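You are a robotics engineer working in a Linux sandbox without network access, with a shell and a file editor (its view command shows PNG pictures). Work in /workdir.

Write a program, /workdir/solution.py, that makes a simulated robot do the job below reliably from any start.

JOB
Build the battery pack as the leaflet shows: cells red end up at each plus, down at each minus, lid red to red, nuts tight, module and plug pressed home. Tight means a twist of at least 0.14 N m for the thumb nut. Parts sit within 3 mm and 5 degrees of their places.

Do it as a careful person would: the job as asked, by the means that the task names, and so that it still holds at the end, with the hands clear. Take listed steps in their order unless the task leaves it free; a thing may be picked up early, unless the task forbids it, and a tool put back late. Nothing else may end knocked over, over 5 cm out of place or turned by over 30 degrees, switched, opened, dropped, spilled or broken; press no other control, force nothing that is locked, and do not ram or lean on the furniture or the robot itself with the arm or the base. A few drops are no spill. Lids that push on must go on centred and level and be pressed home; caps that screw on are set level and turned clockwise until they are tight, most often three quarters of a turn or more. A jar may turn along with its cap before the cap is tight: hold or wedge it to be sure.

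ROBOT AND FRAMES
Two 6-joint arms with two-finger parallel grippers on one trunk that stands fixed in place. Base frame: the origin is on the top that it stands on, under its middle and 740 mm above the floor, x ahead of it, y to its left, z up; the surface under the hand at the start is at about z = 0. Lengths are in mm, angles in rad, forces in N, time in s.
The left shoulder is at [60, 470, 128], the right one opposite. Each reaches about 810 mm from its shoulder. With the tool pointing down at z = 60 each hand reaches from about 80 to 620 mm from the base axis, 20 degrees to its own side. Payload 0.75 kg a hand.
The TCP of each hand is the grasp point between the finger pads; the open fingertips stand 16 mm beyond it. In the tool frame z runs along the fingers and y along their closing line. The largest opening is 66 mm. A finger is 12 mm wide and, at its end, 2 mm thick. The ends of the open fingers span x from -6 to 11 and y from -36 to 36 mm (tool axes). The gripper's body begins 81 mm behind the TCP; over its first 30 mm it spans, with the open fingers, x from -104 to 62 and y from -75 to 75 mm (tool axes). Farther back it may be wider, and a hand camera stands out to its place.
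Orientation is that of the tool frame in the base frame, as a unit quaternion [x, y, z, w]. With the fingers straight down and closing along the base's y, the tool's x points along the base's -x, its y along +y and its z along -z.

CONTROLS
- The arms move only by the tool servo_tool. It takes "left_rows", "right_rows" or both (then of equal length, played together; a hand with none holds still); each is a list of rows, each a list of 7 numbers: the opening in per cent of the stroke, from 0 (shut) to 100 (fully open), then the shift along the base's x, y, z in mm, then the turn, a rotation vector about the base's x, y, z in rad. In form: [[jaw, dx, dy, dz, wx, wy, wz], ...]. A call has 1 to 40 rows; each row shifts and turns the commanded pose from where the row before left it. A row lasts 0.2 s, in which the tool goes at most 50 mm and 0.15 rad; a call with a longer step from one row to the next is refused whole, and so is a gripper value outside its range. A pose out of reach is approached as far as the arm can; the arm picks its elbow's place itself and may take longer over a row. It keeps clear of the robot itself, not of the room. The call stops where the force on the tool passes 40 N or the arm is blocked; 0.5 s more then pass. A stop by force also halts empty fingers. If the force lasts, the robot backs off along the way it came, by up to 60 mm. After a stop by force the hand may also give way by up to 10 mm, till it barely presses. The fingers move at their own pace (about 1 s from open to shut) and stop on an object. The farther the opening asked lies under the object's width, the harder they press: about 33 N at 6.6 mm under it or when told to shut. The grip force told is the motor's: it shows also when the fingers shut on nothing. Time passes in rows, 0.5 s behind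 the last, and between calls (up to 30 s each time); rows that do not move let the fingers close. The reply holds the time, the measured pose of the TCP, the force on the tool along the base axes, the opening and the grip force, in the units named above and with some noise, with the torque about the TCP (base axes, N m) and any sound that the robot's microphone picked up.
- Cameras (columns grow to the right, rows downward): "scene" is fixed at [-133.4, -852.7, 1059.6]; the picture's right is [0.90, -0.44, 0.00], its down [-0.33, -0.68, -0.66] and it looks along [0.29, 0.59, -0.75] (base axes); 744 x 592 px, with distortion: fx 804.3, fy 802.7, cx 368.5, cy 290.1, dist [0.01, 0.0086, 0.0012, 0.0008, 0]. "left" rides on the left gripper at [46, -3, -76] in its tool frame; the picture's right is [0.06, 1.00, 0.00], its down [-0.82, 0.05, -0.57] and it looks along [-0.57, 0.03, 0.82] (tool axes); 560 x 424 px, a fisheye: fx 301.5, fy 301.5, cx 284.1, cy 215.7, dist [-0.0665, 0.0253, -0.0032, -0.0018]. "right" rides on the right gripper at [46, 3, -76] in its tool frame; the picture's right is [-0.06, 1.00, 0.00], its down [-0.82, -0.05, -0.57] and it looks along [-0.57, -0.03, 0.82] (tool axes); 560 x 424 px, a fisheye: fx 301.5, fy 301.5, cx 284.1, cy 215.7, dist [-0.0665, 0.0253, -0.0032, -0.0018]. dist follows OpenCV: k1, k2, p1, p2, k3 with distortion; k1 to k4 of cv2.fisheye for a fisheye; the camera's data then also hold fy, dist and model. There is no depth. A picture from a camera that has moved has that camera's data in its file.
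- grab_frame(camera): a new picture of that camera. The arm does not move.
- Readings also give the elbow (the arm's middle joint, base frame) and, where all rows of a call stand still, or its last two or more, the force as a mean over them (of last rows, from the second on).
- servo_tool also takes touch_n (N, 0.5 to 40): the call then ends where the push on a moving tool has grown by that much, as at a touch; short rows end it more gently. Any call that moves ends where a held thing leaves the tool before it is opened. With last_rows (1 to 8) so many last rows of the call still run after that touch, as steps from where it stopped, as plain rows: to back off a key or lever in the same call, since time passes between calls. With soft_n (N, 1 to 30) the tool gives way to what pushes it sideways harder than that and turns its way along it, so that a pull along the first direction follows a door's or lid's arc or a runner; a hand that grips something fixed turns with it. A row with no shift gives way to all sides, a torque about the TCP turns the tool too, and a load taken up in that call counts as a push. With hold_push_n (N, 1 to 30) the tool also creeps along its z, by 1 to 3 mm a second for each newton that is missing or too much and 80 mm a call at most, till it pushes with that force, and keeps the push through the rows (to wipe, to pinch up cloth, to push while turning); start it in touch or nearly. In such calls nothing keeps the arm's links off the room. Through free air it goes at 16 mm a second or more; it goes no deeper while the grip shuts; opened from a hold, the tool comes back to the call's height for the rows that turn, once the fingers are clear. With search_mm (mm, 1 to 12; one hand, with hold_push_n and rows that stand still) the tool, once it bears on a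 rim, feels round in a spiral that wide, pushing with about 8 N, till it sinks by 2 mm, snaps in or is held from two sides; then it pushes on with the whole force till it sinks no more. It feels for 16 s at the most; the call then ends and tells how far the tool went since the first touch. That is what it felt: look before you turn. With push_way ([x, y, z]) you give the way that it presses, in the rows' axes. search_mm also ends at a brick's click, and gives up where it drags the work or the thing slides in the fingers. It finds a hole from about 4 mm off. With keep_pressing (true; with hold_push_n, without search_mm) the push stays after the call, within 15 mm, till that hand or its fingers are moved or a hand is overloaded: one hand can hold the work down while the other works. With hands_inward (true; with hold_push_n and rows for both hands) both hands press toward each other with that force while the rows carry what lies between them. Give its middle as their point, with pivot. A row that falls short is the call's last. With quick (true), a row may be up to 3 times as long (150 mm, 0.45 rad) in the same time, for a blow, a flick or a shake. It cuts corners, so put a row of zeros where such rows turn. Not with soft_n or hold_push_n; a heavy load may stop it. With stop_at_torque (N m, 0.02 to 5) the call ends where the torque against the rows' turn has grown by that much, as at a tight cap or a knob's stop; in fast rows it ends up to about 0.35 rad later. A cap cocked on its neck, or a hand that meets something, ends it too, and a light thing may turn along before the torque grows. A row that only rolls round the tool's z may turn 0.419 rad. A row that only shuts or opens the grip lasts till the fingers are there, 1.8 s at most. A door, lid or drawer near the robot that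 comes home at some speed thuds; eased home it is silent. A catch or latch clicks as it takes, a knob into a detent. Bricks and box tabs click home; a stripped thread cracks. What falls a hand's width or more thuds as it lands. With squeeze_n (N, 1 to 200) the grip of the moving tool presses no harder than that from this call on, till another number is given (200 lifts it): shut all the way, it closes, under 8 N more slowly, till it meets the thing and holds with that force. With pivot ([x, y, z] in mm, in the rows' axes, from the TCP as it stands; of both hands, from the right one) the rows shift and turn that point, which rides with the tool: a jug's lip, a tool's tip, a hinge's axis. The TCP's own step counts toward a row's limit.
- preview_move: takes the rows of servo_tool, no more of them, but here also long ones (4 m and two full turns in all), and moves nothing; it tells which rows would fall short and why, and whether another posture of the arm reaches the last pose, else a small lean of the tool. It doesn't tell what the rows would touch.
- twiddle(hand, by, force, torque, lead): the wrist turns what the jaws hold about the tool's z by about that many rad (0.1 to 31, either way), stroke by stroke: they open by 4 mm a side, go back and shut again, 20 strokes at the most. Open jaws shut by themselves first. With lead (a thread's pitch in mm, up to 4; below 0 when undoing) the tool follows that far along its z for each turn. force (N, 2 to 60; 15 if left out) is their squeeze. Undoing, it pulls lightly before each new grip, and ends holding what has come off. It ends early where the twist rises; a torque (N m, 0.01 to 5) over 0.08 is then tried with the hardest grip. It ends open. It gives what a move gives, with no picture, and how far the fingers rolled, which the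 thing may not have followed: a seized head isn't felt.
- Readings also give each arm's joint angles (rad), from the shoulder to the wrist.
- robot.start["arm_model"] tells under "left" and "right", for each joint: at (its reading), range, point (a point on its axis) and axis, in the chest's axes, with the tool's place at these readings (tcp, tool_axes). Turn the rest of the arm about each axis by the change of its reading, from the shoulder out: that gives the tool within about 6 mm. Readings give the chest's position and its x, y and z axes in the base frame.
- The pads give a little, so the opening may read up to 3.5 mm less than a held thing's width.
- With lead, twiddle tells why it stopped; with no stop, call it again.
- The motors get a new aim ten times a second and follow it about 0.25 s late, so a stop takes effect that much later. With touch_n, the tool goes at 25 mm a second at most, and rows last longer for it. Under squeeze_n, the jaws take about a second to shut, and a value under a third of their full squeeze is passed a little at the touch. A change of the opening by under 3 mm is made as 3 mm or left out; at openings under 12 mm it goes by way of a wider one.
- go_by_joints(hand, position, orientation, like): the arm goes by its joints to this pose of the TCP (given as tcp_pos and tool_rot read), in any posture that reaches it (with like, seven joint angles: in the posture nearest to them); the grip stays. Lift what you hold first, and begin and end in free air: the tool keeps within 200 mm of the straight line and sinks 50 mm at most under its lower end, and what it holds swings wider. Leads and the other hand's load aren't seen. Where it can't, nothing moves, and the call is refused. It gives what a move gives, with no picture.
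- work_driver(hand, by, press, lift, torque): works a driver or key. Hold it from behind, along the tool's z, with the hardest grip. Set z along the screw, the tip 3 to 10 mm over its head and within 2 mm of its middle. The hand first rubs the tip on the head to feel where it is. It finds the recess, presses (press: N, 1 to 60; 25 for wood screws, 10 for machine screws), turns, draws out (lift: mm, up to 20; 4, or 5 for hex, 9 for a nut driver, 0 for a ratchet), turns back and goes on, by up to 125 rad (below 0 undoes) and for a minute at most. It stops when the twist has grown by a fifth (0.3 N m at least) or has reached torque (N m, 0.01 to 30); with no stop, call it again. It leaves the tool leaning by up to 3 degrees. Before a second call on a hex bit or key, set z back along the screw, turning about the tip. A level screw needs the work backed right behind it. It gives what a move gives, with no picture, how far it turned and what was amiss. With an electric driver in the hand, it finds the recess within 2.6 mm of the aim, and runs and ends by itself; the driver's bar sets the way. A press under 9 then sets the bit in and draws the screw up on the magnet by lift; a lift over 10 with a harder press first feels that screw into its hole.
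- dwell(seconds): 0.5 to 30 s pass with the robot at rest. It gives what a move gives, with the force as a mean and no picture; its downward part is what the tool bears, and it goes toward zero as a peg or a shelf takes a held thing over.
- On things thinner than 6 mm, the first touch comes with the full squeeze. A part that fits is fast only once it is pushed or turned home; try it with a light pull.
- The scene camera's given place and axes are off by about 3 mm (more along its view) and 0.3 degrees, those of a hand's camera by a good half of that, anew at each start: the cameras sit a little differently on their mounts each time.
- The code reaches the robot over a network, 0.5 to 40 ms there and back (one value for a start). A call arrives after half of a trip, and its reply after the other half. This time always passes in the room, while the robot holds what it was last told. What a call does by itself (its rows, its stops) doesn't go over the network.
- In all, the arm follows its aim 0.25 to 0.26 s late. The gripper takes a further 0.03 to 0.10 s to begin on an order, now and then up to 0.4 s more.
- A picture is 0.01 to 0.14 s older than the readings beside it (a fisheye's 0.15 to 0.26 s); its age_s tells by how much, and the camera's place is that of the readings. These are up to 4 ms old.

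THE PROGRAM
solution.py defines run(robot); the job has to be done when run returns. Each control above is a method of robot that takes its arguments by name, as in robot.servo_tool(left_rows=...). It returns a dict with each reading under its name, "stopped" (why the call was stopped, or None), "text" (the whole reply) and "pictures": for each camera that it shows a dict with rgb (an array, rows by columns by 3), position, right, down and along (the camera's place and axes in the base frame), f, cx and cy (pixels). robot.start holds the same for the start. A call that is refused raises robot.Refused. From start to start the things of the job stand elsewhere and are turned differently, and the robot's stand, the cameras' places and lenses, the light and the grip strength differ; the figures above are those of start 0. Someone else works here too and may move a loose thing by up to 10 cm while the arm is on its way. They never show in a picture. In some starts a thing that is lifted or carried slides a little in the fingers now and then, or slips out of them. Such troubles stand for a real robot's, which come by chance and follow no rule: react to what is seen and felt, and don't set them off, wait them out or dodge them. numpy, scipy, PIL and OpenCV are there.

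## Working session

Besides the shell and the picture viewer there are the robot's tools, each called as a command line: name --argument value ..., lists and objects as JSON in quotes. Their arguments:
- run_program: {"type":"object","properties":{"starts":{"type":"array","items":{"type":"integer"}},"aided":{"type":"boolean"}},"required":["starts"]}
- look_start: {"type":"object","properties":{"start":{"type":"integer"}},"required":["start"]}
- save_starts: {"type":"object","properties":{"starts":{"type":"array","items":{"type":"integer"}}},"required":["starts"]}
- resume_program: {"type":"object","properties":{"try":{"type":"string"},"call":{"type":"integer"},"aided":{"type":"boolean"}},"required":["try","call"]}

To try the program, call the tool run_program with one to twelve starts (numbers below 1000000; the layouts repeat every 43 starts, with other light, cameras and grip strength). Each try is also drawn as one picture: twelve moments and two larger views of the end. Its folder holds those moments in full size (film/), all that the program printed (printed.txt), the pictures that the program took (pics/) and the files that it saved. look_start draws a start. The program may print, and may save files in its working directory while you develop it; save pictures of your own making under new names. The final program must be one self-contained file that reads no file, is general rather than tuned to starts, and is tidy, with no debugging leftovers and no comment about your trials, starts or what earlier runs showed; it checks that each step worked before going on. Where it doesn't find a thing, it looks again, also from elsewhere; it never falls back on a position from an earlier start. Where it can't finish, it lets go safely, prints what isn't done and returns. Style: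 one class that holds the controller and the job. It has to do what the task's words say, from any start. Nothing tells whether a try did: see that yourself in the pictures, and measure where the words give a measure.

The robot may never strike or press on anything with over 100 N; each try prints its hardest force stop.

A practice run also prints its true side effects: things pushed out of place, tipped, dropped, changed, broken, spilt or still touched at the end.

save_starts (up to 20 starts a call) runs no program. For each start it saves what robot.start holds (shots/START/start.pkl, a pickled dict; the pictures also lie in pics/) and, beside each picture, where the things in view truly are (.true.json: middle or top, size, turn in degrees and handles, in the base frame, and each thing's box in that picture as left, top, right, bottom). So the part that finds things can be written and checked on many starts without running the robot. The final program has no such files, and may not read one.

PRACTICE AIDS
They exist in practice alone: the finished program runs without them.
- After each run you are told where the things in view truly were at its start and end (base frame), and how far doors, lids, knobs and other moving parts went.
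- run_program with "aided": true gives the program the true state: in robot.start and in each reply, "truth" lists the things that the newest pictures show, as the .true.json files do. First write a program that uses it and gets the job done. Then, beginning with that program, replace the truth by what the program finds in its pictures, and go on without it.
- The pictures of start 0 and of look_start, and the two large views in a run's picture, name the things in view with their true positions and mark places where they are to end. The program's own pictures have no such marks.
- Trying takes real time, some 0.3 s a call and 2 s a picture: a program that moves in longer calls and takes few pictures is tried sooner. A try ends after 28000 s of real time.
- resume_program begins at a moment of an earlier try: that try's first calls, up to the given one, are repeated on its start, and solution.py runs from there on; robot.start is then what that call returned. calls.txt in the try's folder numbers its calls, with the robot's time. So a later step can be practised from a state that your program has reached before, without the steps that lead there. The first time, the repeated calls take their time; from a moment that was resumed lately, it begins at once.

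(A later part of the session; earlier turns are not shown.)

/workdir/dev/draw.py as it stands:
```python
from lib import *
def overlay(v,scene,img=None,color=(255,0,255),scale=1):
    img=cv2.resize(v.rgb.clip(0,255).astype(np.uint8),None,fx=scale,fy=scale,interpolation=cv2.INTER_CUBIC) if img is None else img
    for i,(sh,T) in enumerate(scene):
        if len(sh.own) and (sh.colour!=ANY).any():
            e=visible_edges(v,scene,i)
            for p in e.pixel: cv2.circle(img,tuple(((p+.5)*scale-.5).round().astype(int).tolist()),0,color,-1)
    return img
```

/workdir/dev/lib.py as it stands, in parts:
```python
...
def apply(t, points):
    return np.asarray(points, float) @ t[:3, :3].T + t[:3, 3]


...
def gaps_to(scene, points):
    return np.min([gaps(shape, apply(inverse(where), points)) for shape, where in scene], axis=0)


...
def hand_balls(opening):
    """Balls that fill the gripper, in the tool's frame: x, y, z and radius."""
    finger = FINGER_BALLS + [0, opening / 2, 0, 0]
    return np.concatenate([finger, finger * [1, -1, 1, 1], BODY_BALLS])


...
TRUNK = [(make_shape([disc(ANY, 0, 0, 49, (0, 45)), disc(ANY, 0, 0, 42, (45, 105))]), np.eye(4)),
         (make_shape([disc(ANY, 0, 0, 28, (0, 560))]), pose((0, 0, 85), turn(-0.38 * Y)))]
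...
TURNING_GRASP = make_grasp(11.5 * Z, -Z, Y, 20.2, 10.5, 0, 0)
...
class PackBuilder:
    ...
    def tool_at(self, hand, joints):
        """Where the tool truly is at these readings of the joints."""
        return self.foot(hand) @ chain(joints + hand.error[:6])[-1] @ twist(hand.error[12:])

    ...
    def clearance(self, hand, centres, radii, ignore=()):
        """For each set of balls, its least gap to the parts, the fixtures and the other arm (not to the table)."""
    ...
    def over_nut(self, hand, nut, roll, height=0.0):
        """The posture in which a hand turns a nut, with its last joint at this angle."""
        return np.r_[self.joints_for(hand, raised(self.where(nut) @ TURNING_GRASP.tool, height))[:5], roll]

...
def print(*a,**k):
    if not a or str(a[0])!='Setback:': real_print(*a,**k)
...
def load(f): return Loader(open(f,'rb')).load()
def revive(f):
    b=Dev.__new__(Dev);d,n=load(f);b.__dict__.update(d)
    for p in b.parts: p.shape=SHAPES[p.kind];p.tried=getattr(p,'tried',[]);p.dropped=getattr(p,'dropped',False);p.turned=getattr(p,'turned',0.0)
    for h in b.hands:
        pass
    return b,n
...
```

```bash
cd /workdir/dev; export OMP_NUM_THREADS=1; cat > t13.py <<'E'
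from lib import *
import glob,re,collections
n=0
for r in sorted(glob.glob('../runs/0[345]*')):
    try: L=load(r+'/calls.pkl')
    except Exception: continue
    n+=1
    for c in L:
        for l in c[3].get('text','').split('\n'):
            if 'out of reach' in l or 'short' in l: print(r[8:],c[0],c[1],l[:200])
print(n)
E
python t13.py | tail -40; cat src/60_plan.py; python - <<'E'
from lib import *
b,n=revive('/workdir/keep/post_344.pkl');hand=b.hands[1];nut=[p for p in b.parts if p.kind=='nut' and p.parent is b.cradle][0]
rolls, balls = np.arange(-2.6, 2.61, 0.2), hand_balls(TURNING_GRASP.opening)
body = balls[balls[:, 2] < -20]
centres = np.array([apply(b.tool_at(hand, b.over_nut(hand, nut, roll)), body[:, :3]) for roll in rolls])
print(b.clearance(None, centres, body[:, 3], [nut]).round())
for T in TRUNK[:2]: print((gaps_to([T],centres)-body[:,3]).min(1).round(), body[(gaps_to([T],centres)-body[:,3])[1].argmin()])
E
```

```text
039_start37 261 preview_move left hand would fall short: row 21, 22, 23, 24, 25, 26, 27, 28, 29, 30, 31, 32, 33 (row 21: the arm would meet the robot's body; short by 4.0 mm and 0.0 rad; no clear posture reaches the last pose fro
039_start37 262 preview_move left hand would fall short: row 33 (row 33: the arm would meet the robot's body; short by 7.0 mm and 0.0 rad; no clear posture reaches the last pose from here)
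039_start37 263 preview_move left hand would fall short: row 17, 18, 19, 20, 21, 22, 23, 24, 25, 26, 27, 28, 29, 30, 31, 32, 33 (row 17: the arm would meet the robot's body; short by 5.0 mm and 0.0 rad; no clear posture reaches t
039_start37 264 preview_move left hand would fall short: row 25, 26, 27, 28, 29, 30, 31, 32, 33 (row 25: the arm would meet the robot's body; short by 5.0 mm and 0.0 rad; no clear posture reaches the last pose from here)
039_start37 265 preview_move left hand would fall short: row 11, 12, 13, 14, 15, 16, 17, 18, 19, 20, 21, 22, 23, 24, 25, 26, 27, 28, 29, 30, 31, 32, 33 (row 11: the arm would meet the robot's body; short by 8.0 mm and 0.0 rad; no
039_start37 266 preview_move left hand would fall short: row 30, 31, 32, 33 (row 30: the arm would meet the robot's body; short by 5.0 mm and 0.0 rad; no clear posture reaches the last pose from here)
039_start37 267 preview_move left hand would fall short: row 9, 10, 11, 12, 13, 14, 15, 16, 17, 18, 19, 20, 21, 22, 23, 24, 25, 26, 27, 28, 29, 30, 31, 32, 33 (row 9: the arm would meet the robot's body; short by 42.0 mm and 0.0 
039_start37 268 preview_move left hand would fall short: row 32, 33 (row 32: the arm would meet the robot's body; short by 6.0 mm and 0.0 rad; no clear posture reaches the last pose from here)
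039_start37 269 preview_move left hand would fall short: row 23, 24, 25, 26, 27, 28, 29, 30, 31, 32, 33 (row 23: the arm would meet the robot's body; short by 6.0 mm and 0.0 rad; no clear posture reaches the last pose from here)
039_start37 270 preview_move left hand would fall short: row 23, 24, 25, 26, 27, 28, 29, 30, 31, 32, 33 (row 23: the arm would meet the robot's body; short by 4.0 mm and 0.0 rad; no clear posture reaches the last pose from here)
039_start37 271 preview_move left hand would fall short: row 22, 23, 24, 25, 26, 27, 28, 29, 30, 31, 32, 33 (row 22: the arm would meet the robot's body; short by 4.0 mm and 0.0 rad; no clear posture reaches the last pose from he
039_start37 272 preview_move left hand would fall short: row 24, 25, 26, 27, 28, 29, 30, 31, 32, 33 (row 24: the arm would meet the robot's body; short by 5.0 mm and 0.0 rad; no clear posture reaches the last pose from here)
039_start37 273 preview_move left hand would fall short: row 18, 19, 20, 21, 22, 23, 24, 25, 26, 27, 28, 29, 30, 31, 32, 33 (row 18: the arm would meet the robot's body; short by 7.0 mm and 0.0 rad; no clear posture reaches the l
039_start37 274 preview_move left hand would fall short: row 26, 27, 28, 29, 30, 31, 32, 33 (row 26: the arm would meet the robot's body; short by 6.0 mm and 0.0 rad; no clear posture reaches the last pose from here)
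039_start37 275 preview_move left hand would fall short: row 25, 26, 27, 28, 29, 30, 31, 32, 33 (row 25: the arm would meet the robot's body; short by 7.0 mm and 0.0 rad; no clear posture reaches the last pose from here)
039_start37 276 preview_move left hand would fall short: row 22, 23, 24, 25, 26, 27, 28, 29, 30, 31, 32, 33 (row 22: the arm would meet the robot's body; short by 3.0 mm and 0.0 rad; no clear posture reaches the last pose from he
039_start37 277 preview_move left hand would fall short: row 27, 28, 29, 30, 31, 32, 33 (row 27: the arm would meet the robot's body; short by 8.0 mm and 0.0 rad; no clear posture reaches the last pose from here)
039_start37 278 preview_move left hand would fall short: row 19, 20, 21, 22, 23, 24, 25, 26, 27, 28, 29, 30, 31, 32, 33 (row 19: the arm would meet the robot's body; short by 5.0 mm and 0.0 rad; no clear posture reaches the last 
039_start37 279 preview_move left hand would fall short: row 15, 16, 17, 18, 19, 20, 21, 22, 23, 24, 25, 26, 27, 28, 29, 30, 31, 32, 33 (row 15: the arm would meet the robot's body; short by 5.0 mm and 0.0 rad; no clear posture r
039_start37 280 preview_move left hand would fall short: row 27, 28, 29, 30, 31, 32, 33 (row 27: the arm would meet the robot's body; short by 4.0 mm and 0.0 rad; no clear posture reaches the last pose from here)
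039_start37 281 preview_move left hand would fall short: row 28, 29, 30, 31, 32, 33 (row 28: the arm would meet the robot's body; short by 4.0 mm and 0.0 rad; no clear posture reaches the last pose from here)
039_start37 282 preview_move left hand would fall short: row 16, 17, 18, 19, 20, 21, 22, 23, 24, 25, 26, 27, 28, 29, 30, 31, 32, 33 (row 16: the arm would meet the robot's body; short by 5.0 mm and 0.0 rad; no clear posture reach
039_start37 283 preview_move left hand would fall short: row 27, 28, 29, 30, 31, 32, 33 (row 27: the arm would meet the robot's body; short by 4.0 mm and 0.0 rad; no clear posture reaches the last pose from here)
039_start37 284 preview_move left hand would fall short: row 32, 33 (row 32: the arm would meet the robot's body; short by 8.0 mm and 0.0 rad; no clear posture reaches the last pose from here)
039_start37 285 preview_move left hand would fall short: row 22, 23, 24, 25, 26, 27, 28, 29, 30, 31, 32, 33 (row 22: the arm would meet the robot's body; short by 6.0 mm and 0.0 rad; no clear posture reaches the last pose from he
039_start37 286 preview_move left hand would fall short: row 33 (row 33: the arm would meet the robot's body; short by 3.0 mm and 0.0 rad; no clear posture reaches the last pose from here; it does with the tool turned by [0.07, 0
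039_start37 287 preview_move left hand would fall short: row 19, 20, 21, 22, 23, 24, 25, 26, 27, 28, 29, 30, 31, 32, 33 (row 19: the arm would meet the robot's body; short by 6.0 mm and 0.0 rad; no clear posture reaches the last 
039_start37 288 preview_move left hand would fall short: row 26, 27, 28, 29, 30, 31, 32, 33 (row 26: the arm would meet the robot's body; short by 6.0 mm and 0.0 rad; no clear posture reaches the last pose from here)
039_start37 289 preview_move left hand would fall short: row 12, 13, 14, 15, 16, 17, 18, 19, 20, 21, 22, 23, 24, 25, 26, 27, 28, 29, 30, 31, 32, 33 (row 12: the arm would meet the robot's body; short by 7.0 mm and 0.0 rad; no cle
039_start37 290 preview_move left hand would fall short: row 30, 31, 32, 33 (row 30: the arm would meet the robot's body; short by 3.0 mm and 0.0 rad; no clear posture reaches the last pose from here)
039_start37 291 preview_move left hand would fall short: row 9, 10, 11, 12, 13, 14, 15, 16, 17, 18, 19, 20, 21, 22, 23, 24, 25, 26, 27, 28, 29, 30, 31, 32, 33 (row 9: the arm would meet the robot's body; short by 37.0 mm and 0.0 
039_start37 292 preview_move left hand would fall short: row 33 (row 33: the arm would meet the robot's body; short by 7.0 mm and 0.0 rad; no clear posture reaches the last pose from here; it does with the tool turned by [0.401, 
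044_start46 420 servo_tool right hand out of reach, approached as far as the arm can: row 3 (row 3: the arm would meet the robot's body; short by 3.0 mm and 0.0 rad)
044_start46 428 servo_tool right hand out of reach, approached as far as the arm can: row 4 (row 4: the arm would meet the robot's body; short by 7.0 mm and 0.0 rad)
051_start108 350 servo_tool right hand out of reach, approached as far as the arm can: row 2 (row 2: the arm would meet the robot's body; short by 0.0 mm and 0.087 rad)
051_start108 351 servo_tool right hand out of reach, approached as far as the arm can: row 2 (row 2: the arm would meet the robot's body; short by 0.0 mm and 0.105 rad)
051_start108 352 servo_tool right hand out of reach, approached as far as the arm can: row 2 (row 2: the arm would meet the robot's body; short by 0.0 mm and 0.105 rad)
051_start108 353 servo_tool right hand out of reach, approached as far as the arm can: row 2 (row 2: the arm would meet the robot's body; short by 0.0 mm and 0.105 rad)
051_start108 354 servo_tool right hand out of reach, approached as far as the arm can: row 2 (row 2: the arm would meet the robot's body; short by 0.0 mm and 0.105 rad)
105
    # ------------------------------------------------------------ keeping clear

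    def arm_balls(self, hand, joints):
        """Balls that fill an arm's two long links, in the base frame."""
        frames = [self.foot(hand) @ frame for frame in chain(joints + hand.error[:6])]
        centres = np.concatenate([np.linspace(frames[a][:3, 3], frames[b][:3, 3], 7)[1:] for a, b in ((1, 2), (2, 4))])
        return np.c_[centres, np.repeat([55, 42], 6)][3:]

    def clearance(self, hand, centres, radii, ignore=()):
        """For each set of balls, its least gap to the parts, the fixtures and the other arm (not to the table)."""
        least = np.full(len(centres), 60.0)
        for shape, where in self.scene(ignore) + [thing for part in self.parts if part not in ignore for thing in part.ghost]:
            local = apply(inverse(where), centres)
            near = length(np.maximum(abs(local - shape.middle) - (shape.high - shape.middle), 0)) - radii < least[:, None]
            gap = np.full(near.shape, np.inf)
            gap[near] = gaps(shape, local[near])
            least = np.minimum(least, (gap - radii).min(1))
        if hand:
            other = self.hands[hand is self.hands[0]]
            for ball in [*self.arm_balls(other, other.joints), np.r_[apply(self.where(other), (0, 0, -90)), 125]]:
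                least = np.minimum(least, (length(centres - ball[:3]) - radii).min(1) - ball[3])
        return least

    def carried_balls(self, hand):
        balls = hand_balls(hand.opening)
        if hand.held:
            load = part_balls(hand.held.shape)
            balls = np.r_[balls, np.c_[apply(hand.held.local, load[:, :3]), load[:, 3]]]
        return balls

    def room(self, hand, tools):
        """The gap that hand and load have at each of these poses; none at all if the pose is out of reach."""
        joints, balls = self.joints_for(hand, tools), self.carried_balls(hand)
        gap = self.clearance(None, np.array([apply(tool, balls[:, :3]) for tool in tools]), balls[:, 3], [hand.held])
        return np.where(((joints > JOINT_LOW) & (joints < JOINT_HIGH)).all(1), gap, -np.inf)

    def passable(self, hand, path, gain=0.1):
        """Whether the arm keeps its distance along a path: from what it has at the ends, it must gain so much a mm."""
        points = np.array([hand.joints, *path])
        if ((points[1:-1] < JOINT_LOW) | (points[1:-1] > JOINT_HIGH)).any():
            return False
        points = np.concatenate([np.linspace(a, b, 3 + int(length(b - a) / 0.05)) for a, b in zip(points, points[1:])])
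        balls, tools = self.carried_balls(hand), np.array([self.tool_at(hand, joints) for joints in points])
        links = np.array([self.arm_balls(hand, joints) for joints in points])
        centres = np.concatenate([[apply(tool, balls[:, :3]) for tool in tools], links[..., :3]], 1)
        radii = np.r_[balls[:, 3], links[0, :, 3]]
        gap = np.minimum(self.clearance(hand, centres, radii, [hand.held]), (centres[..., 2] - radii).min(1))
        done = np.r_[0, np.cumsum(length(np.diff(centres[:, :len(balls)], axis=0)).max(1))]
        needed = np.minimum(np.minimum(gap[0] + gain * done, gap[-1] + gain * (done[-1] - done)) - 2, 22)
        return (gap >= needed).all()

    def lifted(self, hand, joints, height, draw_in=0.0):
        """The posture with the same turn of the tool in which hand and load are at least so high, within reach."""
        tool, balls = self.tool_at(hand, joints), self.carried_balls(hand)
        tool = raised(tool, max(0.0, height - (apply(tool, balls[:, :3])[:, 2] - balls[:, 3]).min()))
        wrist = apply(tool, -HAND * Z) - hand.shoulder
        out = length(wrist[:2])
        tool[:2, 3] -= wrist[:2] * (1 - min(max(out - draw_in, 230), np.sqrt(585 ** 2 - wrist[2] ** 2)) / out)
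        return self.joints_for(hand, tool).clip(JOINT_LOW, JOINT_HIGH)

    def route(self, hand, goal):
        """A clear path to a posture; a long one leads high over the table, where something may have been moved to."""
        start = hand.joints
        if length(self.tool_at(hand, goal)[:2, 3] - self.where(hand)[:2, 3]) < 60 and self.passable(hand, [goal]):
            return [goal]
        for gain in (0.1, 0.04):
            for height, draw_in in ((120, 0), (150, 0), (130, 60), (190, 30), (190, 120)):
                path = [self.lifted(hand, start, height, draw_in), self.lifted(hand, goal, height, draw_in), goal]
                if self.passable(hand, path, gain):
                    return path
        for _ in range(60):
            ends = [self.lifted(hand, joints, *self.random.uniform((90, 0), (220, 150))) for joints in (start, goal)]
            middle = (ends[0] + ends[1]) / 2 + self.random.normal(0, [0.4, 0.3, 0.3, 0.3, 0.3, 0.8])
            path = [ends[0], self.lifted(hand, middle.clip(JOINT_LOW, JOINT_HIGH), 130), ends[1], goal]
            if self.passable(hand, path, 0.03):
                return path
        raise NoWay(f"no clear way for the {hand.name} arm")

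    def park(self, hand):
        if length(hand.joints - PARKED) > 0.1:
            self.drive(hand, self.route(hand, PARKED))

    def travel(self, hand, tool):
        self.park(self.hands[hand is self.hands[0]])
        self.drive(hand, self.route(hand, self.joints_for(hand, tool)))

    # ------------------------------------------------------------ choosing grasps

    def grasp_costs(self, part, places, grasps):
        """For each hand, grasp and place of a part, how awkward it is to hold it there, and the best of its equals."""
        equals = EQUALS[part.kind]
        tools = np.array(places)[None, :, None] @ equals @ np.array([grasp.tool for grasp in grasps])[:, None, None]
        level = (abs(tools[..., 2, 1]) < 0.13) & (tools[..., 2, 2] < -0.45)
        costs = np.full((2, *level.shape), np.inf)
        for hand, cost in zip(self.hands, costs):
            if not level.any():
                break
            joints = np.stack([self.joints_for(hand, raised(tools[level], height)) for height in (0, 35)])
            room = np.minimum(joints - JOINT_LOW, JOINT_HIGH - joints).min(0)
            strain = (0.3 * (1 - room / 0.25).clip(0) ** 2).sum(1) + 0.02 * abs(joints[0, :, 5])
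            cost[level] = np.where(room.min(1) > 0, strain + 0.3 * (1 + tools[level][:, 2, 2]), np.inf)
            for grasp, some, tool in zip(grasps, cost, tools):
                within, balls = np.isfinite(some), hand_balls(grasp.opening)
                body = balls[:, 2] < -90
                balls[body, 3] += 6
                centres = balls[:, :3] @ tool[within][:, :3, :3].transpose(0, 2, 1) + tool[within][:, None, :3, 3]
                gap, above = np.zeros(len(centres)), (centres[..., 2] - balls[:, 3]).min(1) > 0.5
                gap[above] = self.clearance(None, centres[above], balls[:, 3], [part])
                foot = (gaps(ARM_FOOT, centres[:, body] - hand.shoulder * (X + Y)) - balls[body, 3]).min(1)
                cramped = 14 * (1 - foot / 39).clip(0) ** 2
                some[within] += np.where(gap > 0.5, grasp.cost + cramped + 1 / gap.clip(0.5), np.inf)
        return costs.min(-1), costs.argmin(-1)

    def resting_seats(self, part):
        """Free places on the table where a part can wait for another grasp or the other hand."""
        count = 1 if part.kind == "nut" and not part.dropped else 12
        places = np.array([pose((x, y, 0)) @ spin(Z, 2 * np.pi * (i + self.random.random()) / count) @ rest
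                           for x in range(100, 420, 25) for y in range(-300, 301, 25) for i in range(count)
                           for rest in rests_of(part)])
        balls = part_balls(part.shape)
        centres = balls[:, :3] @ places[:, :3, :3].transpose(0, 2, 1) + places[:, None, :3, 3]
        gap = self.clearance(None, centres, balls[:, 3], [part])
        order = np.argsort(-np.minimum(gap, 30) + abs(places[:, 1, 3]) / 25 + 10 * self.random.random(len(gap)))
        return [make_seat(None, places[i], 0, 30) for i in order[:200] if gap[i] > 12]

    def plan(self, part, goal, relays=True):
        """The first leg of the easiest way to a seat: hand, grasp, the part's equals at both ends, and where it ends."""
        grasps, equals, seats, held = GRASPS[part.kind], EQUALS[part.kind], [goal], part.parent in self.hands
        if held:
            grasps = [*grasps, Record(**{**vars(part.parent.leg.grasp), "tool": inverse(part.local)})]
        for relayed in (False, True)[:1 + relays]:
            seats += self.resting_seats(part) if relayed else []
            places = [self.where(part), *[self.where(seat.parent) @ seat.local for seat in seats]]
            costs, best = self.grasp_costs(part, places, grasps)
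            costs[..., 1] += [grasp.unsteady for grasp in grasps]
            costs[..., 0] += [[max(0, part.tried.count((hand, grasp)) - 1) for grasp in grasps] for hand in self.hands]
            if held:
                costs[..., 0] = np.inf
                costs[self.hands.index(part.parent), -1, 0] = 0
            remaining = np.r_[0, np.full(len(seats) - 1, np.inf)]
            for _ in range(3):
                onward = (costs[..., 1:] + remaining).min(-1, keepdims=True)
                remaining[1:] = (costs[..., 2:] + onward).min((0, 1)) + 1.5
            total = costs[..., :1] + costs[..., 1:] + remaining
            if total.min() < 2.5:
                break
        hand, grasp, seat = np.unravel_index(total.argmin(), total.shape)
        first, last = equals[best[hand, grasp, [0, seat + 1]]]
        return Record(part=part, hand=self.hands[hand], grasp=grasps[grasp], first=first, last=last, seat=seats[seat],
                      cost=total.min())

[23. 13.  9. 10. 10. 17. 29. 37. 33. 32. 31. 31. 30. 24. 23. 27. 31. 32. 33. 35. 38. 32. 26. 23. 25. 32. 32.]
[48. 53. 56. 51. 47. 42. 39. 37. 36. 36. 37. 35. 35. 36. 38. 41. 46. 50. 51. 46. 42. 38. 36. 35. 35. 37. 36.] [ -8.28 -27.2  -23.     7.2 ]
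[23. 13.  9. 10. 10. 17. 29. 38. 33. 32. 35. 35. 30. 24. 23. 27. 34. 44. 49. 48. 42. 32. 26. 23. 25. 32. 35.] [ -82.  -12. -105.   24.]
```

```bash
cd /workdir/dev; export OMP_NUM_THREADS=1; grep -n 'while ' src/*.py; awk '$1>=325 && $1<=385' ../runs/050_start106/log.txt | cut -c1-170; python - <<'E'
from lib import *
L=load('../runs/050_start106/calls.pkl')
for c in L:
    if 346<=c[0]<=356: print(c[0],c[1],c[3].get('left_joint angles'),c[3].get('right_joint angles'))
E
```

```text
src/35_detect.py:72:    while len(places) and len(kept) < count:
src/55_motion.py:107:        """The command with which the arm stays in this posture while a point of the tool pushes straight down."""
src/70_skills.py:190:        """The longest stretch of the last joint over which the hand keeps clear while it turns a nut."""
src/70_skills.py:201:        """Turns the last joint on from this posture while pushing down; gives the twist that the wrist then bears."""
src/70_skills.py:223:        while hand.joints[5] < high and hand.opening > width - 1.2 and max(twists) < AMPLE and sum(twists > SNUG) < 4:
src/70_skills.py:238:        while sum(pulls > TIGHT) < 2 and sum(pulls > SNUG) < 6:
325   nudge [-0.8  0.8  0.5] F [ 4. 10. -3.] w 19.0
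326   nudge [-0.6  0.9  0.2] F [ 4. 11. -2.] w 19.0
327   nudge [-0.8  1.1  1.9] F [ 4. 11. -2.] w 19.0
329    fit r 0.6mm 0.20deg cr0:0.34 st1:0.56 sp8:0.33 li9:0.30 nu11:0.73 pl13:0.92 0.5s
329   seen nu11 0.73 0.84 2840
329   seen cr0 0.34 0.85 6731
329   thread False  [3.3 0.8]
330    bias 13 [-0.01 -0.01 -0.02  0.    0.01 -0.  ] [ 4.19 13.38 10.66  0.6   1.32  4.42]
331    fit r 0.5mm 0.08deg cr0:0.53 st1:0.24 li9:0.16 nu11:0.75 pl13:0.95 0.3s
331   seen nu11 0.75 0.90 2850
331   seen cr0 0.53 0.89 6585
333   nudge [-2.8  1.2 -1.2] F [ 5. 11. -2.] w 19.0
334    bias 13 [-0.01 -0.01 -0.03 -0.    0.02 -0.  ] [ 4.19 12.98  9.94  0.6   1.11  4.42]
334   nudge [-3.2  0.7 -0.7] F [ 5. 11. -3.] w 19.0
335    bias 16 [-0.01 -0.01 -0.03 -0.    0.02 -0.  ] [ 4.19 12.98  9.94  0.6   1.11  4.73]
335   nudge [-3.1  0.7 -0.6] F [ 1.  7. -4.] w 19.0
336   nudge [ 4.8 -1.8  4.3] F [-4. -7. -7.] w 19.0
337   nudge [ 4.2 -0.4  2.5] F [ 4.  8. -4.] w 19.0
338   nudge [-2.3  1.6 -0.6] F [ 5.  9. -2.] w 19.0
339   nudge [-2.3  1.4 -0.6] F [-0.  2. -5.] w 19.0
340   nudge [-2.4  1.2 -0.4] F [ 3. 10. -3.] w 19.0
341    bias 13 [-0.02 -0.   -0.02 -0.    0.03 -0.  ] [ 3.74 12.98  9.96  0.6   1.13  4.97]
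341   nudge [-2.7  1.4  1. ] F [ 4. 11. -0.] w 19.0
342    bias 15 [-0.02 -0.   -0.02 -0.    0.02 -0.  ] [ 3.74 12.98  9.96  0.6   1.13  4.97]
342   nudge [-2.3  1.1  1.1] F [ 3. 11. -2.] w 19.0
343    bias 16 [-0.03  0.   -0.02 -0.    0.03 -0.  ] [ 3.74 12.98  9.96  0.6   1.13  4.97]
343   nudge [-1.9  1.5  0.4] F [ 2. 11. -1.] w 19.0
344    bias 18 [-0.03  0.   -0.02 -0.01  0.03 -0.  ] [ 3.93 12.98  9.96  0.6   1.13  4.97]
344   nudge [-1.1  1.7  0.2] F [ 1. 12. -0.] w 19.0
345    bias 19 [-0.03  0.   -0.02 -0.01  0.03 -0.  ] [ 3.93 12.98  9.96  0.6   1.21  4.97]
345   nudge [-0.9  1.3  0.6] F [-2.  7. -2.] w 19.0
346    bias 16 [-0.02 -0.   -0.01 -0.01  0.03 -0.  ] [ 3.93 12.98  9.96  0.6   1.25  4.97]
346   nudge [ 3.7 -0.3  1.8] F [ 4. 13.  1.] w 19.0
347   nudge [ 4.  -1.9  1.7] F [ 6. 14.  2.] w 19.0
348   nudge [ 1.1 -1.7  0.1] F [ 5. 10. -1.] w 19.0
349   nudge [-2.1 -0.4 -0.2] F [ 3. 10.  2.] w 19.0
351    fit r 0.7mm 0.08deg cr0:0.87 st1:0.54 sp8:0.71 li9:0.52 nu11:0.72 pl13:0.92 0.3s
351   seen nu11 0.72 0.84 2853
351   seen cr0 0.87 0.92 6726
351 SETBACK row 3 steps farther than a row can; nothing moved
352 ! go_by_joints [] None
355 ! go_by_joints [] None
355 == checkpoint tighten thumb nut 1
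360    fit r 1.0mm 0.27deg cr0:0.88 st1:0.90 sp8:0.03 li9:0.44 nu11:0.46 0.2s
360   seen cr0 0.88 0.89 9147
360   seen nu11 0.46 0.77 1859
363    fit r 0.4mm 0.16deg cr0:0.82 sp8:0.68 li9:0.71 nu11:0.70 mo12:0.44 0.3s
363   seen cr0 0.82 0.85 11840
363   seen nu11 0.70 0.73 2644
365   nudge [0.3 0.2 3.1] F [-4. -6. -2.] w 32.0
366   nudge [0.4 0.5 1.8] F [2. 4. 2.] w 32.0
367   nudge [0.3 0.4 1.6] F [2. 2. 1.] w 32.0
368   set_jaw F [3. 5. 4.] w 19.5
369   roll 4.87 T 0.05 F [2. 1. 2.] w 19.5 []
372    fit r 0.6mm 0.43deg cr0:0.83 sp8:0.57 li9:0.62 nu11:0.78 mo12:0.48 0.3s
372   seen cr0 0.83 0.87 11443
372   seen nu11 0.78 0.69 2711
374   nudge [ 1.1 -0.2 -0.5] F [-0. -1. -1.] w 32.5
375   nudge [ 0.1 -0.2 -0.2] F [-2. -3. -2.] w 32.5
376   set_jaw F [-1. -3. -0.] w 19.2
377   roll 4.89 T 0.05 F [ 2.  2. -0.] w 19.2 []
380    fit r 0.1mm 0.34deg cr0:0.70 sp8:0.49 li9:0.18 nu11:0.11 mo12:0.66 0.3s
380   seen cr0 0.70 0.86 10873
380   seen nu11 0.11 0.79 2192 hidden None
381    bias 12 [ 0.   -0.01 -0.02  0.    0.02 -0.  ] [ 3.96 12.98  7.08  1.21  0.8   5.84]
382   nudge [-0.9  0.2  6.8] F [-3. -6. -1.] w 32.2
383   nudge [-0.2  1.9  3.7] F [1. 2. 1.] w 32.2
384   nudge [-0.2  0.5  1.8] F [1. 3. 2.] w 32.2
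385   set_jaw F [-1. -2. -1.] w 19.5
346 servo_tool [-0.002, -0.372, 0.0, 1.913, 0.003, 1.587, 0.003] [1.061, 0.709, 0.0, 0.859, -0.059, 1.522, 2.669]
347 servo_tool [-0.002, -0.372, 0.0, 1.913, 0.003, 1.587, 0.003] [1.059, 0.698, 0.0, 0.876, -0.059, 1.51, 2.669]
348 servo_tool [-0.002, -0.372, 0.0, 1.913, 0.003, 1.587, 0.003] [1.066, 0.698, 0.0, 0.883, -0.063, 1.508, 2.684]
349 servo_tool [-0.002, -0.372, 0.0, 1.913, 0.003, 1.587, 0.003] [1.073, 0.696, 0.0, 0.895, -0.065, 1.499, 2.688]
350 servo_tool [-0.002, -0.372, 0.0, 1.913, 0.003, 1.587, 0.003] [1.073, 0.696, 0.0, 0.895, -0.065, 1.499, 2.688]
351 grab_frame None None
352 go_by_joints [-0.002, -0.372, 0.0, 1.913, 0.003, 1.588, 0.003] [1.073, 0.698, 0.0, 0.894, -0.065, 1.499, 2.688]
353 servo_tool [-0.002, -0.372, 0.0, 1.913, 0.003, 1.588, 0.003] [1.065, 0.709, 0.0, 0.894, -0.068, 1.515, 2.688]
354 servo_tool [-0.002, -0.372, 0.0, 1.911, 0.003, 1.588, 0.003] [1.059, 0.716, 0.0, 0.754, -0.075, 1.66, 2.69]
355 go_by_joints [-0.002, -0.372, 0.0, 1.911, 0.003, 1.588, 0.003] [1.059, 0.716, 0.0, 0.752, -0.073, 1.667, 2.69]
356 servo_tool [-0.002, -0.372, 0.0, 1.911, 0.003, 1.588, 0.003] [1.059, 0.716, 0.0, 0.75, -0.073, 1.667, 2.69]
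```

```bash
cd /workdir/dev; cat src/65_find.py; awk '$1>=655 && $1<=700' ../runs/050_start109/log.txt | cut -c1-150
```

```text
    # ------------------------------------------------------------ finding the parts

    def lose(self, part):
        """Forgets where a part is; what is built on the cradle stays with it."""
        if part is self.stand:
            for cell in self.known("cell"):
                if cell.parent is part:
                    self.lose(cell)
        if part.parent not in self.hands:
            part.ghost = [(other.shape, self.where(other)) for other in self.known() if part in self.lineage(other)]
        part.dropped |= part.parent not in (None, self.stand) or part.seat is not None
        part.hint, part.local, part.parent, part.seat = self.where(part)[:3, 3], None, None, None

    def spot(self, view, part):
        """Seeks a part that stands on the table by its colours, and corrects the filter with the sighting."""
        load = [other for other in self.parts if part in self.lineage(other)[:-1]]
        riders = [(other.shape, reduce(np.matmul, [link.local for link in self.lineage(other)[1:]])) for other in load]
        if part is self.stand and not load:
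            riders = [(SHAPES["cell"], cell_in_stand(hole, False)) for hole in STAND_HOLES]
        maps, found = colour_maps(view, self.scene([part, *load])), []
        for rest in rests_of(part):
            score, place = detect(view, maps, [(part.shape, rest), *riders], self.random)
            found.append((score, on_table(place) @ rest))
        score, seen = max(found, key=lambda pair: pair[0])
        if score < (0.68 if riders else 0.8):
            part.hint = seen[:3, 3] if score > 0.6 else part.hint
            return False
        if part.local is None:
            likely = [(value, where) for value, where in found if value > score - 0.2]
            if len(likely) > 1:
                seen = max(likely, key=lambda pair: pair[0] + 2 * self.try_out(view, part, pair[1]))[1]
            self.assign(part, None, seen, (50, 0.5, 0.05, 0.001))
            part.rough = True
        where = self.where(part)
        ray = where[:3, 3] - view.camera[:3, 3]
        across, blur = np.linalg.svd([ray])[2][1:], 0.7 + 1.5 * length(ray) / view.lens.f[0]
        slope = block_diag(across @ where[:3, :3], where[2, :3]) @ self.link(view.hand, part)
        miss = np.r_[across @ (seen - where)[:3, 3], np.arctan(np.tan(untwist(seen @ inverse(where))[5]))]
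        spread = slope @ self.covariance @ slope.T + np.diag([blur, blur, 1.5 * blur / part.shape.radius]) ** 2
        if miss @ np.linalg.solve(spread, miss) > 30:
            return False
        gain = np.linalg.solve(spread, slope @ self.covariance).T
        self.correct(gain @ miss)
        self.covariance = self.covariance - gain @ spread @ gain.T
        view.camera = self.where(view.hand) @ view.hand.mount
        return True

    def try_out(self, view, part, where):
        """The share of a lost part's edges that a picture would show if the part lay on the table like this."""
        before = self.snapshot()
        self.assign(part, None, where, (1.5, 0.2, 0.05, 0.001))
        self.refine(view)
        match = part.match or 0.0
        self.restore(before)
        view.camera = self.where(view.hand) @ view.hand.mount
        return match

    def discover(self, view):
        """Seeks in a picture the parts whose places aren't known."""
        absent = []
        for part in self.parts:
            if part.kind == "cell" and part.local is None and self.stand.local is not None and "cell" not in absent:
                self.count_cells(view)
            if part.local is None and part.kind not in absent:
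                if not self.find_in_seat(view, part) and not self.spot(view, part):
                    absent.append(part.kind)
        self.refine(view)

    def find_in_seat(self, view, part):
        """Whether a lost part is plainly seen in the seat that is to be filled next; if so it is taken to be there."""
        seat, before = next((step.seat for step in self.undone()[:1] if step.kind == part.kind), None), self.snapshot()
        if part.hint is None or seat is None or seat.parent not in self.known():
            return False
        self.assign(part, seat.parent, self.where(seat.parent) @ seat.local, (0.8, 0.01, 2, 0.02), seat)
        self.refine(view)
        if self.seen(view, part) and agreement(view, self.scene(), self.known().index(part))[0] > 0.6:
            return True
        self.restore(before)
        view.camera = self.where(view.hand) @ view.hand.mount
        return False

    def count_cells(self, view):
        filled = [cell.local[:2, 3] for cell in self.known("cell") if cell.parent is self.stand]
        holes = [hole for hole in STAND_HOLES if all(length(place - hole) > 10 for place in filled)]
        missing, stand = [part for part in self.parts if part.kind == "cell" and part.local is None], self.where(self.stand)
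        for cell, local in zip(missing, read_stand(view, self.scene(), stand, holes, self.random)):
            self.assign(cell, self.stand, stand @ local, (0.4, 0, 0.2, 0.01))

    def overview(self):
        for hand in self.hands:
            self.park(hand)
        return self.picture(self.scene_camera)

    def view_of(self, points, hands=None, leans=(0, 0.35, -0.35, 0.7), distances=(150, 200)):
        """A picture from a hand that is brought where it sees these points best."""
        tools = np.array([pose(points.mean(0)) @ spin(Z, yaw) @ spin(Y, np.pi + lean) @ pose(-distance * Z)
                          for yaw in np.arange(16) * np.pi / 8 for lean in leans for distance in distances])
        options = []
        for hand in hands or self.hands:
            shown = usable(hand.sight, project(hand.sight.lens, np.array([apply(inverse(tool @ hand.mount), points)
                                                                          for tool in tools])))
            costs = (length(self.joints_for(hand, tools) - hand.joints) / 3 + 8 * (1 + tools[:, 2, 2]) - 6 * shown.mean(1)
                     + 5 * bool(hand.held) + self.random.random(len(tools)) / 2)
            good = self.room(hand, tools) > 35
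            options += [(cost, hand, tool) for cost, tool in zip(costs[good], tools[good])]
        for _, hand, tool in sorted(options, key=lambda option: option[0])[:6]:
            try:
                if not hand.held and hand.jaw < 100:
                    self.set_jaw(hand, STROKE)
                self.travel(hand, tool)
                return self.picture(hand)
            except NoWay:
                continue
        return None

    def outline(self, part):
        return apply(self.where(part), corners_of(part.shape))

    def find_missing(self):
        """Looks from ever more places, first where most of the table is still unexplained, till all parts are found."""
        grid = np.moveaxis(np.mgrid[-60:580:15, -540:541:15, 5:6], 0, -1)[:, :, 0]
        unseen = np.zeros(grid.shape[:2])

        def near(point, reach):
            return np.exp(-(length(grid - point * (X + Y)) / reach) ** 2)

        for attempt in range(24):
            missing = [part for part in self.parts if part.local is None]
            if not missing:
                return
            if attempt % 12 == 0:
                unseen = (near(250 * X, 450) + 0.2) * (gaps_to(self.fixtures, grid) > 5)
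                view = self.overview()
            else:
                worth = unseen * (1 + sum(30 * near(part.hint, 90) for part in missing if part.hint is not None))
                target = grid.reshape(-1, 3)[cv2.GaussianBlur(worth, (0, 0), 2).argmax()]
                unseen *= 1 - 0.9 * near(target, 90)
                view = self.view_of(target + 60 * np.array([X, -X, Y, -Y, 0 * X]))
                if view is None:
                    continue
                self.refine(view)
            self.discover(view)
            bare = cv2.erode(colour_maps(view, self.scene())[TABLE] * view.free, np.ones((5, 5)))
            unseen *= 1 - 0.95 * bare[pixels_of(view, grid)] * (length(grid - view.camera[:3, 3]) < 2.3 * view.lens.f[0])
        raise Impasse("can't find the " + ", ".join(part.kind for part in self.parts if part.local is None))

    def take_stock(self):
        """Clears the view, finds the leaflet and the parts, and calibrates each arm on the large part nearest to it."""
        for hand in self.hands:
            self.get_in_step(hand)
            self.drive(hand, [np.r_[hand.joints[0], PARKED[1:5], hand.joints[5]], PARKED])
        overview = without_arms(self.overview(), make_view(self.robot.start["pictures"]["scene"]))
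        self.find_leaflet(overview)
        self.discover(overview)
        for hand in self.hands:
            large = [part for part in self.known() if part.shape.radius > 60]
            for part in sorted(large, key=lambda part: length(self.where(part)[:3, 3] - hand.shoulder - 200 * X)):
                view = self.view_of(self.outline(part), [hand])
                if view and self.spot(view, part):
                    self.refine(view)
                    self.discover(view)
                    part.rough = False
                    break
        self.find_leaflet(overview)

    def find_leaflet(self, overview):
        overview.camera = self.where(self.scene_camera)
        score, place = detect_leaflet(overview, colour_maps(overview, TRUNK), self.random)
        if score > 0.6:
            self.fixtures = [*TRUNK, (LEAFLET, on_table(place) @ LEAFLET_LEAN)]

    def inspect(self, part):
        """Finds a part anew, in a near picture that shows all of it; a dropped nut is looked at from its side."""
        aslant = part.dropped and part.kind == "nut" and self.view_of(self.outline(part), None, (-0.5, -0.7), (70, 90))
        view, moved = aslant or self.view_of(self.outline(part)), False
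        if view:
            self.lose(part)
            self.refine(view)
            self.discover(view)
            moved = not part.dropped and (part.local is None or length(self.where(part)[:3, 3] - part.hint) > 25)
        part.rough, part.dropped = moved, moved or part.dropped

    def follow(self, view, part):
        """Whether a part that isn't seen where it was has only been shifted a little along the table."""
        before = self.snapshot()
        self.loosen(part, 4, 0.06)
        self.refine(view)
        if self.seen(view, part) and part.match > 0.55:
            return True
        self.restore(before)
        view.camera = self.where(view.hand) @ view.hand.mount
        return False

    def confirm(self, view, part):
        """Makes sure that a part and what bears it are where they are thought to be."""
        for link in self.lineage(part):
            if self.seen(view, link) is False and (link.parent or not self.follow(view, link)):
                self.lose(link)
                link.dropped = True
                self.discover(view)
                raise Setback(f"the {link.kind} is not where it was")
656   nudge [0.  0.1 0.1] F [-0.  1.  1.] w 18.0
657   nudge [ 0.2 -0.1  1.3] F [ 0. -1.  2.] w 18.0
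659    fit r 0.3mm 0.06deg cr0:0.52 st1:0.95 ce2:0.69 ce4:0.96 ce5:0.88 ce6:0.91 ce7:0.87 sp8:0.97 li9:0.68 nu10:0.78 nu11:0.64 mo12:0.52 pl13:0.90 0.
659   seen pl13 0.90 0.88 3067
659   seen cr0 0.52 0.38 2081
659   seen li9 0.68 0.80 20884
659    push 15 [250.99  58.59  94.91] F [-1. -1.  8.] w 18.0
660    push 20 [251.02  58.43  94.56] F [-1.  1. 14.] w 18.0
661    push 25 [251.08  58.53  94.49] F [-2.  0. 20.] w 18.0
662    push 30 [251.01  58.58  94.5 ] F [-1. -2. 21.] w 18.0
663    push 36 [250.9   58.53  94.33] F [-1. -6. 23.] w 18.0
664    push 15 [241.29  57.71  78.9 ] F [-3. -1. 21.] w 18.0
665    push 0 [241.11  57.56  78.7 ] F [-2.  0. 16.] w 18.0
667    fit r 0.3mm 0.03deg cr0:0.45 st1:0.94 ce2:0.70 ce4:0.96 ce5:0.79 ce6:0.85 ce7:0.92 sp8:0.97 li9:0.60 nu10:0.66 nu11:0.32 mo12:0.66 0.3s
667   seen pl13 0.00 0.27 2193 NOT None
667    fit r 0.0mm 0.00deg cr0:0.46 st1:0.94 ce2:0.70 ce4:0.96 ce5:0.79 ce6:0.85 ce7:0.92 sp8:0.97 li9:0.60 nu10:0.66 nu11:0.31 mo12:0.65 pl13:0.09 0.
667   seen pl13 0.09 0.27 2183 NOT None
667    fit r 0.0mm 0.00deg cr0:0.46 st1:0.94 ce2:0.70 ce4:0.96 ce5:0.79 ce6:0.85 ce7:0.92 sp8:0.97 li9:0.59 nu10:0.66 nu11:0.31 mo12:0.65 pl13:0.10 0.
667   seen pl13 0.10 0.25 2201 NOT None
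667    fit r 0.0mm 0.00deg cr0:0.46 st1:0.94 ce2:0.70 ce4:0.96 ce5:0.81 ce6:0.85 ce7:0.92 sp8:0.97 li9:0.61 nu10:0.66 nu11:0.32 mo12:0.66 pl13:0.39 0.
667   seen pl13 0.39 0.26 4478 NOT None
667 SETBACK the plug sits askew in the fingers
668 ! go_by_joints [] None
670 ! go_by_joints [] None
670 == checkpoint press in the plug
670   choose pl13 right -0.59 0.76 direct
672    fit r 0.2mm 0.13deg cr0:0.92 st1:0.98 ce4:1.00 sp8:0.99 li9:0.74 nu10:0.77 nu11:0.74 mo12:0.51 0.3s
672   seen pl13 0.00 0.38 3067 NOT None
672    fit r 0.0mm 0.00deg cr0:0.92 st1:0.98 ce4:1.00 sp8:0.99 li9:0.74 nu10:0.76 nu11:0.74 mo12:0.51 pl13:0.03 0.3s
672   seen pl13 0.03 0.38 3058 NOT None
672    fit r 0.0mm 0.00deg cr0:0.92 st1:0.98 ce4:1.00 sp8:0.99 li9:0.74 nu10:0.77 nu11:0.74 mo12:0.51 pl13:0.26 0.3s
672   seen pl13 0.26 0.31 3147 NOT None
672    fit r 0.0mm 0.00deg cr0:0.92 st1:0.98 ce4:1.00 sp8:0.99 li9:0.75 nu10:0.76 nu11:0.76 mo12:0.51 pl13:0.31 0.4s
672   seen pl13 0.31 0.35 3479
672   seen cr0 0.92 0.51 481
672   seen li9 0.75 0.84 17720
674    fit r 0.4mm 0.21deg cr0:0.40 st1:0.96 sp8:0.98 li9:0.78 nu10:0.74 nu11:0.77 mo12:0.56 pl13:0.19 0.3s
674   seen pl13 0.19 0.31 3504 NOT None
674    fit r 0.0mm 0.00deg cr0:0.40 st1:0.95 sp8:0.97 li9:0.78 nu10:0.74 nu11:0.77 mo12:0.54 pl13:0.21 0.3s
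674   seen pl13 0.21 0.32 3490 NOT None
674    fit r 0.0mm 0.00deg cr0:0.40 st1:0.95 sp8:0.98 li9:0.78 nu10:0.74 nu11:0.77 mo12:0.55 pl13:0.39 0.4s
674   seen pl13 0.39 0.27 4361 NOT None
674    fit r 0.0mm 0.00deg cr0:0.40 st1:0.95 sp8:0.98 li9:0.78 nu10:0.74 nu11:0.77 mo12:0.56 pl13:0.20 0.4s
674   seen pl13 0.20 0.25 3644 NOT None
674 SETBACK the plug sits askew in the fingers
675 ! go_by_joints [] None
677 ! go_by_joints [] None
677 == checkpoint press in the plug
677   choose pl13 right -0.63 0.75 direct
679    fit r 0.4mm 0.16deg st1:0.94 sp8:1.00 li9:0.76 nu10:0.87 nu11:0.77 mo12:0.47 pl13:0.06 0.2s
679   seen pl13 0.06 0.35 3512 NOT None
679    fit r 0.0mm 0.00deg st1:0.94 sp8:1.00 li9:0.76 nu10:0.87 nu11:0.77 mo12:0.46 pl13:0.11 0.2s
679   seen pl13 0.11 0.35 3471 NOT None
679    fit r 0.0mm 0.00deg st1:0.94 sp8:1.00 li9:0.75 nu10:0.87 nu11:0.76 mo12:0.47 pl13:0.19 0.3s
679   seen pl13 0.19 0.36 3471 NOT None
679    fit r 0.0mm 0.00deg st1:0.94 sp8:1.00 li9:0.76 nu10:0.87 nu11:0.76 mo12:0.46 pl13:0.21 0.3s
679   seen pl13 0.21 0.32 3928 NOT None
679 SETBACK the plug sits askew in the fingers
680 ! go_by_joints [] None
682 ! go_by_joints [] None
686 == checkpoint press in the plug
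688    fit s 0.9mm 0.03deg cr0:0.69 st1:0.06 sp8:0.93 li9:0.68 nu10:0.75 nu11:0.81 mo12:0.55 0.1s
688   seen pl13 0.00 0.03 58 hidden None
688    fit s 0.7mm 0.03deg cr0:0.69 st1:0.06 sp8:0.93 li9:0.66 nu10:0.75 nu11:0.88 mo12:0.55 pl13:0.86 0.1s
688   try_out pl13 tilt 90 0.86 []
688    fit s 0.8mm 0.03deg cr0:0.69 st1:0.06 sp8:0.93 li9:0.66 nu10:0.69 nu11:0.81 mo12:0.55 pl13:0.62 0.1s
688   try_out pl13 tilt 0 0.62 []
688   spot s pl13 True 0.91 [180. -52.   6.] None
688    fit s 0.9mm 0.03deg cr0:0.69 st1:0.06 sp8:0.93 li9:0.64 nu10:0.75 nu11:0.81 mo12:0.55 pl13:0.86 0.1s
691    fit r 1.0mm 0.10deg cr0:0.43 st1:0.96 ce6:0.89 sp8:0.99 li9:0.70 nu10:0.82 mo12:0.44 0.3s
691    fit r 0.3mm 0.06deg cr0:0.44 st1:0.96 ce6:0.89 sp8:0.99 li9:0.71 nu10:0.84 mo12:0.42 0.2s
691   seen pl13 0.00 0.08 513 NOT None
691    fit r 0.4mm 0.06deg cr0:0.44 st1:0.96 ce6:0.89 sp8:0.99 li9:0.71 nu10:0.84 mo12:0.42 pl13:0.82 0.3s
691   try_out pl13 tilt 90 0.82 []
691    fit r 0.5mm 0.06deg cr0:0.44 st1:0.96 ce6:0.89 sp8:0.99 li9:0.71 nu10:0.84 mo12:0.43 pl13:0.51 0.2s
691   try_out pl13 tilt 0 0.51 []
691   spot r pl13 True 0.86 [177. -52.   6.] None
691    fit r 0.3mm 0.06deg cr0:0.44 st1:0.96 ce6:0.89 sp8:0.99 li9:0.72 nu10:0.84 mo12:0.42 pl13:0.83 0.2s
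691 == checkpoint press in the plug
691   choose pl13 right -0.57 1.31 direct
694    fit r 1.0mm 0.05deg cr0:0.46 sp8:0.74 li9:0.76 nu10:0.43 mo12:0.55 pl13:0.89 0.2s
694   seen pl13 0.89 0.96 1700
696    fit r 0.5mm 0.14deg cr0:0.25 sp8:0.71 li9:0.69 nu10:0.84 mo12:0.95 pl13:0.86 0.2s
696   seen pl13 0.86 0.95 2201
698   nudge [-0.6 -0.   0.8] F [-1. -4.  2.] w 31.0
699   set_jaw F [-1. -3.  2.] w 18.0
```

```bash
cd /workdir/dev; export OMP_NUM_THREADS=1; n=$(grep -n 'set on thumb nut 1' ../runs/050_start106/log.txt | tail -1 | cut -d: -f1); sed -n "$n,+75p" ../runs/050_start106/log.txt | awk '$1<326' | cut -c1-130; cat pv.py
```

```text
289 == checkpoint set on thumb nut 1
289   choose nu11 right -1.0 0.22 direct
292    fit r 0.1mm 0.22deg cr0:0.61 nu11:0.91 pl13:0.67 0.1s
292   seen nu11 0.91 0.88 1412
294    fit r 0.1mm 0.04deg cr0:0.42 nu11:0.95 pl13:0.76 0.1s
294   seen nu11 0.95 0.87 2210
296   nudge [ 0.3 -1.   1.2] F [1. 2. 2.] w 32.0
297   set_jaw F [1. 0. 5.] w 19.2
299    fit r 0.3mm 0.09deg cr0:0.57 nu11:1.00 pl13:0.71 0.1s
299   seen nu11 1.00 0.83 2876
302    fit r 1.1mm 0.25deg cr0:0.67 st1:0.73 sp8:0.86 li9:0.65 nu11:0.87 pl13:0.86 0.2s
302   seen nu11 0.87 0.88 2874
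302   seen cr0 0.67 0.89 5828
304    fit r 0.3mm 0.04deg cr0:0.69 st1:0.61 sp8:0.97 li9:0.59 nu11:0.87 pl13:0.90 0.3s
304   seen nu11 0.87 0.85 2870
304   seen cr0 0.69 0.91 6409
306    bias 18 [ 0.   -0.03 -0.01  0.01  0.   -0.  ] [ 4.02 12.21  9.77  0.78  1.67  3.66]
306   nudge [-1.6  0.5  0.5] F [4. 7. 1.] w 19.2
307   nudge [-0.5  2.6 13.5] F [-2. -5. -1.] w 19.2
308   nudge [ 0.1 -0.2 -2. ] F [3. 6. 0.] w 19.2
309   nudge [-0.3  0.3 -4.2] F [ 6. 11. -1.] w 19.2
310   nudge [-1.4 -0.9  1.2] F [-3. -2. -2.] w 19.2
311   nudge [-0.2 -0.2  1.6] F [3. 5. 1.] w 19.2
312   nudge [ 0.7 -0.   1.1] F [3. 6. 1.] w 19.2
313   nudge [ 0.3 -0.1 -0.5] F [3. 6. 1.] w 19.2
314   nudge [ 0.4 -0.2  1.3] F [4. 6. 3.] w 19.2
316    fit r 0.6mm 0.07deg cr0:0.80 st1:0.55 sp8:0.97 li9:0.50 nu11:0.94 pl13:0.92 0.3s
316   seen nu11 0.94 0.87 2869
316   seen cr0 0.80 0.92 6458
316   thread False  [2.1 1.2]
318    fit r 1.3mm 0.21deg cr0:0.67 st1:0.54 sp8:0.37 li9:0.27 nu11:0.81 pl13:0.91 0.3s
318   seen nu11 0.81 0.90 2857
318   seen cr0 0.67 0.90 6592
319    bias 16 [ 0.   -0.02 -0.02  0.    0.01 -0.01] [ 4.19 13.07 10.33  0.69  1.9   4.02]
320    bias 14 [ 0.   -0.02 -0.01  0.    0.01 -0.  ] [ 4.19 13.07 10.33  0.69  1.67  4.02]
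320   nudge [-0.4  0.  -0.3] F [ 2.  2. -7.] w 19.2
321    bias 14 [ 0.   -0.02 -0.02 -0.    0.01 -0.  ] [ 4.19 13.07  9.59  0.6   1.35  4.02]
321   nudge [-0.7  0.2  1.5] F [ 4.  8. -3.] w 19.0
322    bias 13 [ 0.   -0.01 -0.02 -0.    0.01 -0.  ] [ 4.19 13.07  9.59  0.6   1.35  4.02]
322   nudge [-0.8  0.5  1.1] F [ 4.  9. -2.] w 19.0
323    bias 12 [-0.   -0.01 -0.02 -0.    0.01 -0.  ] [ 4.19 13.07  9.59  0.6   1.35  4.02]
323   nudge [-0.8  1.   0.4] F [ 5. 10. -3.] w 19.0
324   nudge [-0.7  1.   0.4] F [ 4. 10. -3.] w 19.0
325   nudge [-0.8  0.8  0.5] F [ 4. 10. -3.] w 19.0
# pv.py run call... : pictures of these calls with the model drawn in
from draw import *
import json,glob
def view_at(r,n,tag='post'):
    b,_=revive(f'{r}/{tag}_{n}.pkl');L=load(r+'/calls.pkl');gr=[(c[0],c[2]['camera']) for c in L if c[1]=='grab_frame'];cam=dict(gr)[n]
    fs=sorted(f for f in glob.glob(r+'/pics/*.png') if not os.path.basename(f).startswith('000'));f=fs[len(fs)-len(gr)+[g[0] for g in gr].index(n)]
    p=json.load(open(f[:-4]+'.json'));p['rgb']=cv2.imread(f)[...,::-1];h=b.scene_camera if cam=='scene' else b.hands[cam=='right']
    v=make_view(p) if cam=='scene' else make_view(p,h.mount,h.opening);v.hand=h;v.camera=b.where(h)@h.mount;return b,v
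if __name__=='__main__':
    T=[]
    for a in sys.argv[1:]:
        if not a.isdigit(): r='../runs/'+a;continue
        b,v=view_at(r,int(a),'post' if os.path.exists(f'{r}/post_{a}.pkl') else 'pre');img=cv2.resize(overlay(v,b.scene()),(560,424));cv2.putText(img,r[8:]+' '+a,(3,14),0,.5,(255,255,0),1);T.append(img)
    k=min(3,len(T)) if len(T)!=4 else 2;T+=[0*T[0]]*(-len(T)%k)
    cv2.imwrite('m1.png',np.vstack([np.hstack(T[i:i+k]) for i in range(0,len(T),k)])[...,::-1])
```

```bash
cd /workdir/dev; export OMP_NUM_THREADS=1; python pv.py 050_start106 304 316 318 329 331 351
```

```text
(no output)
```

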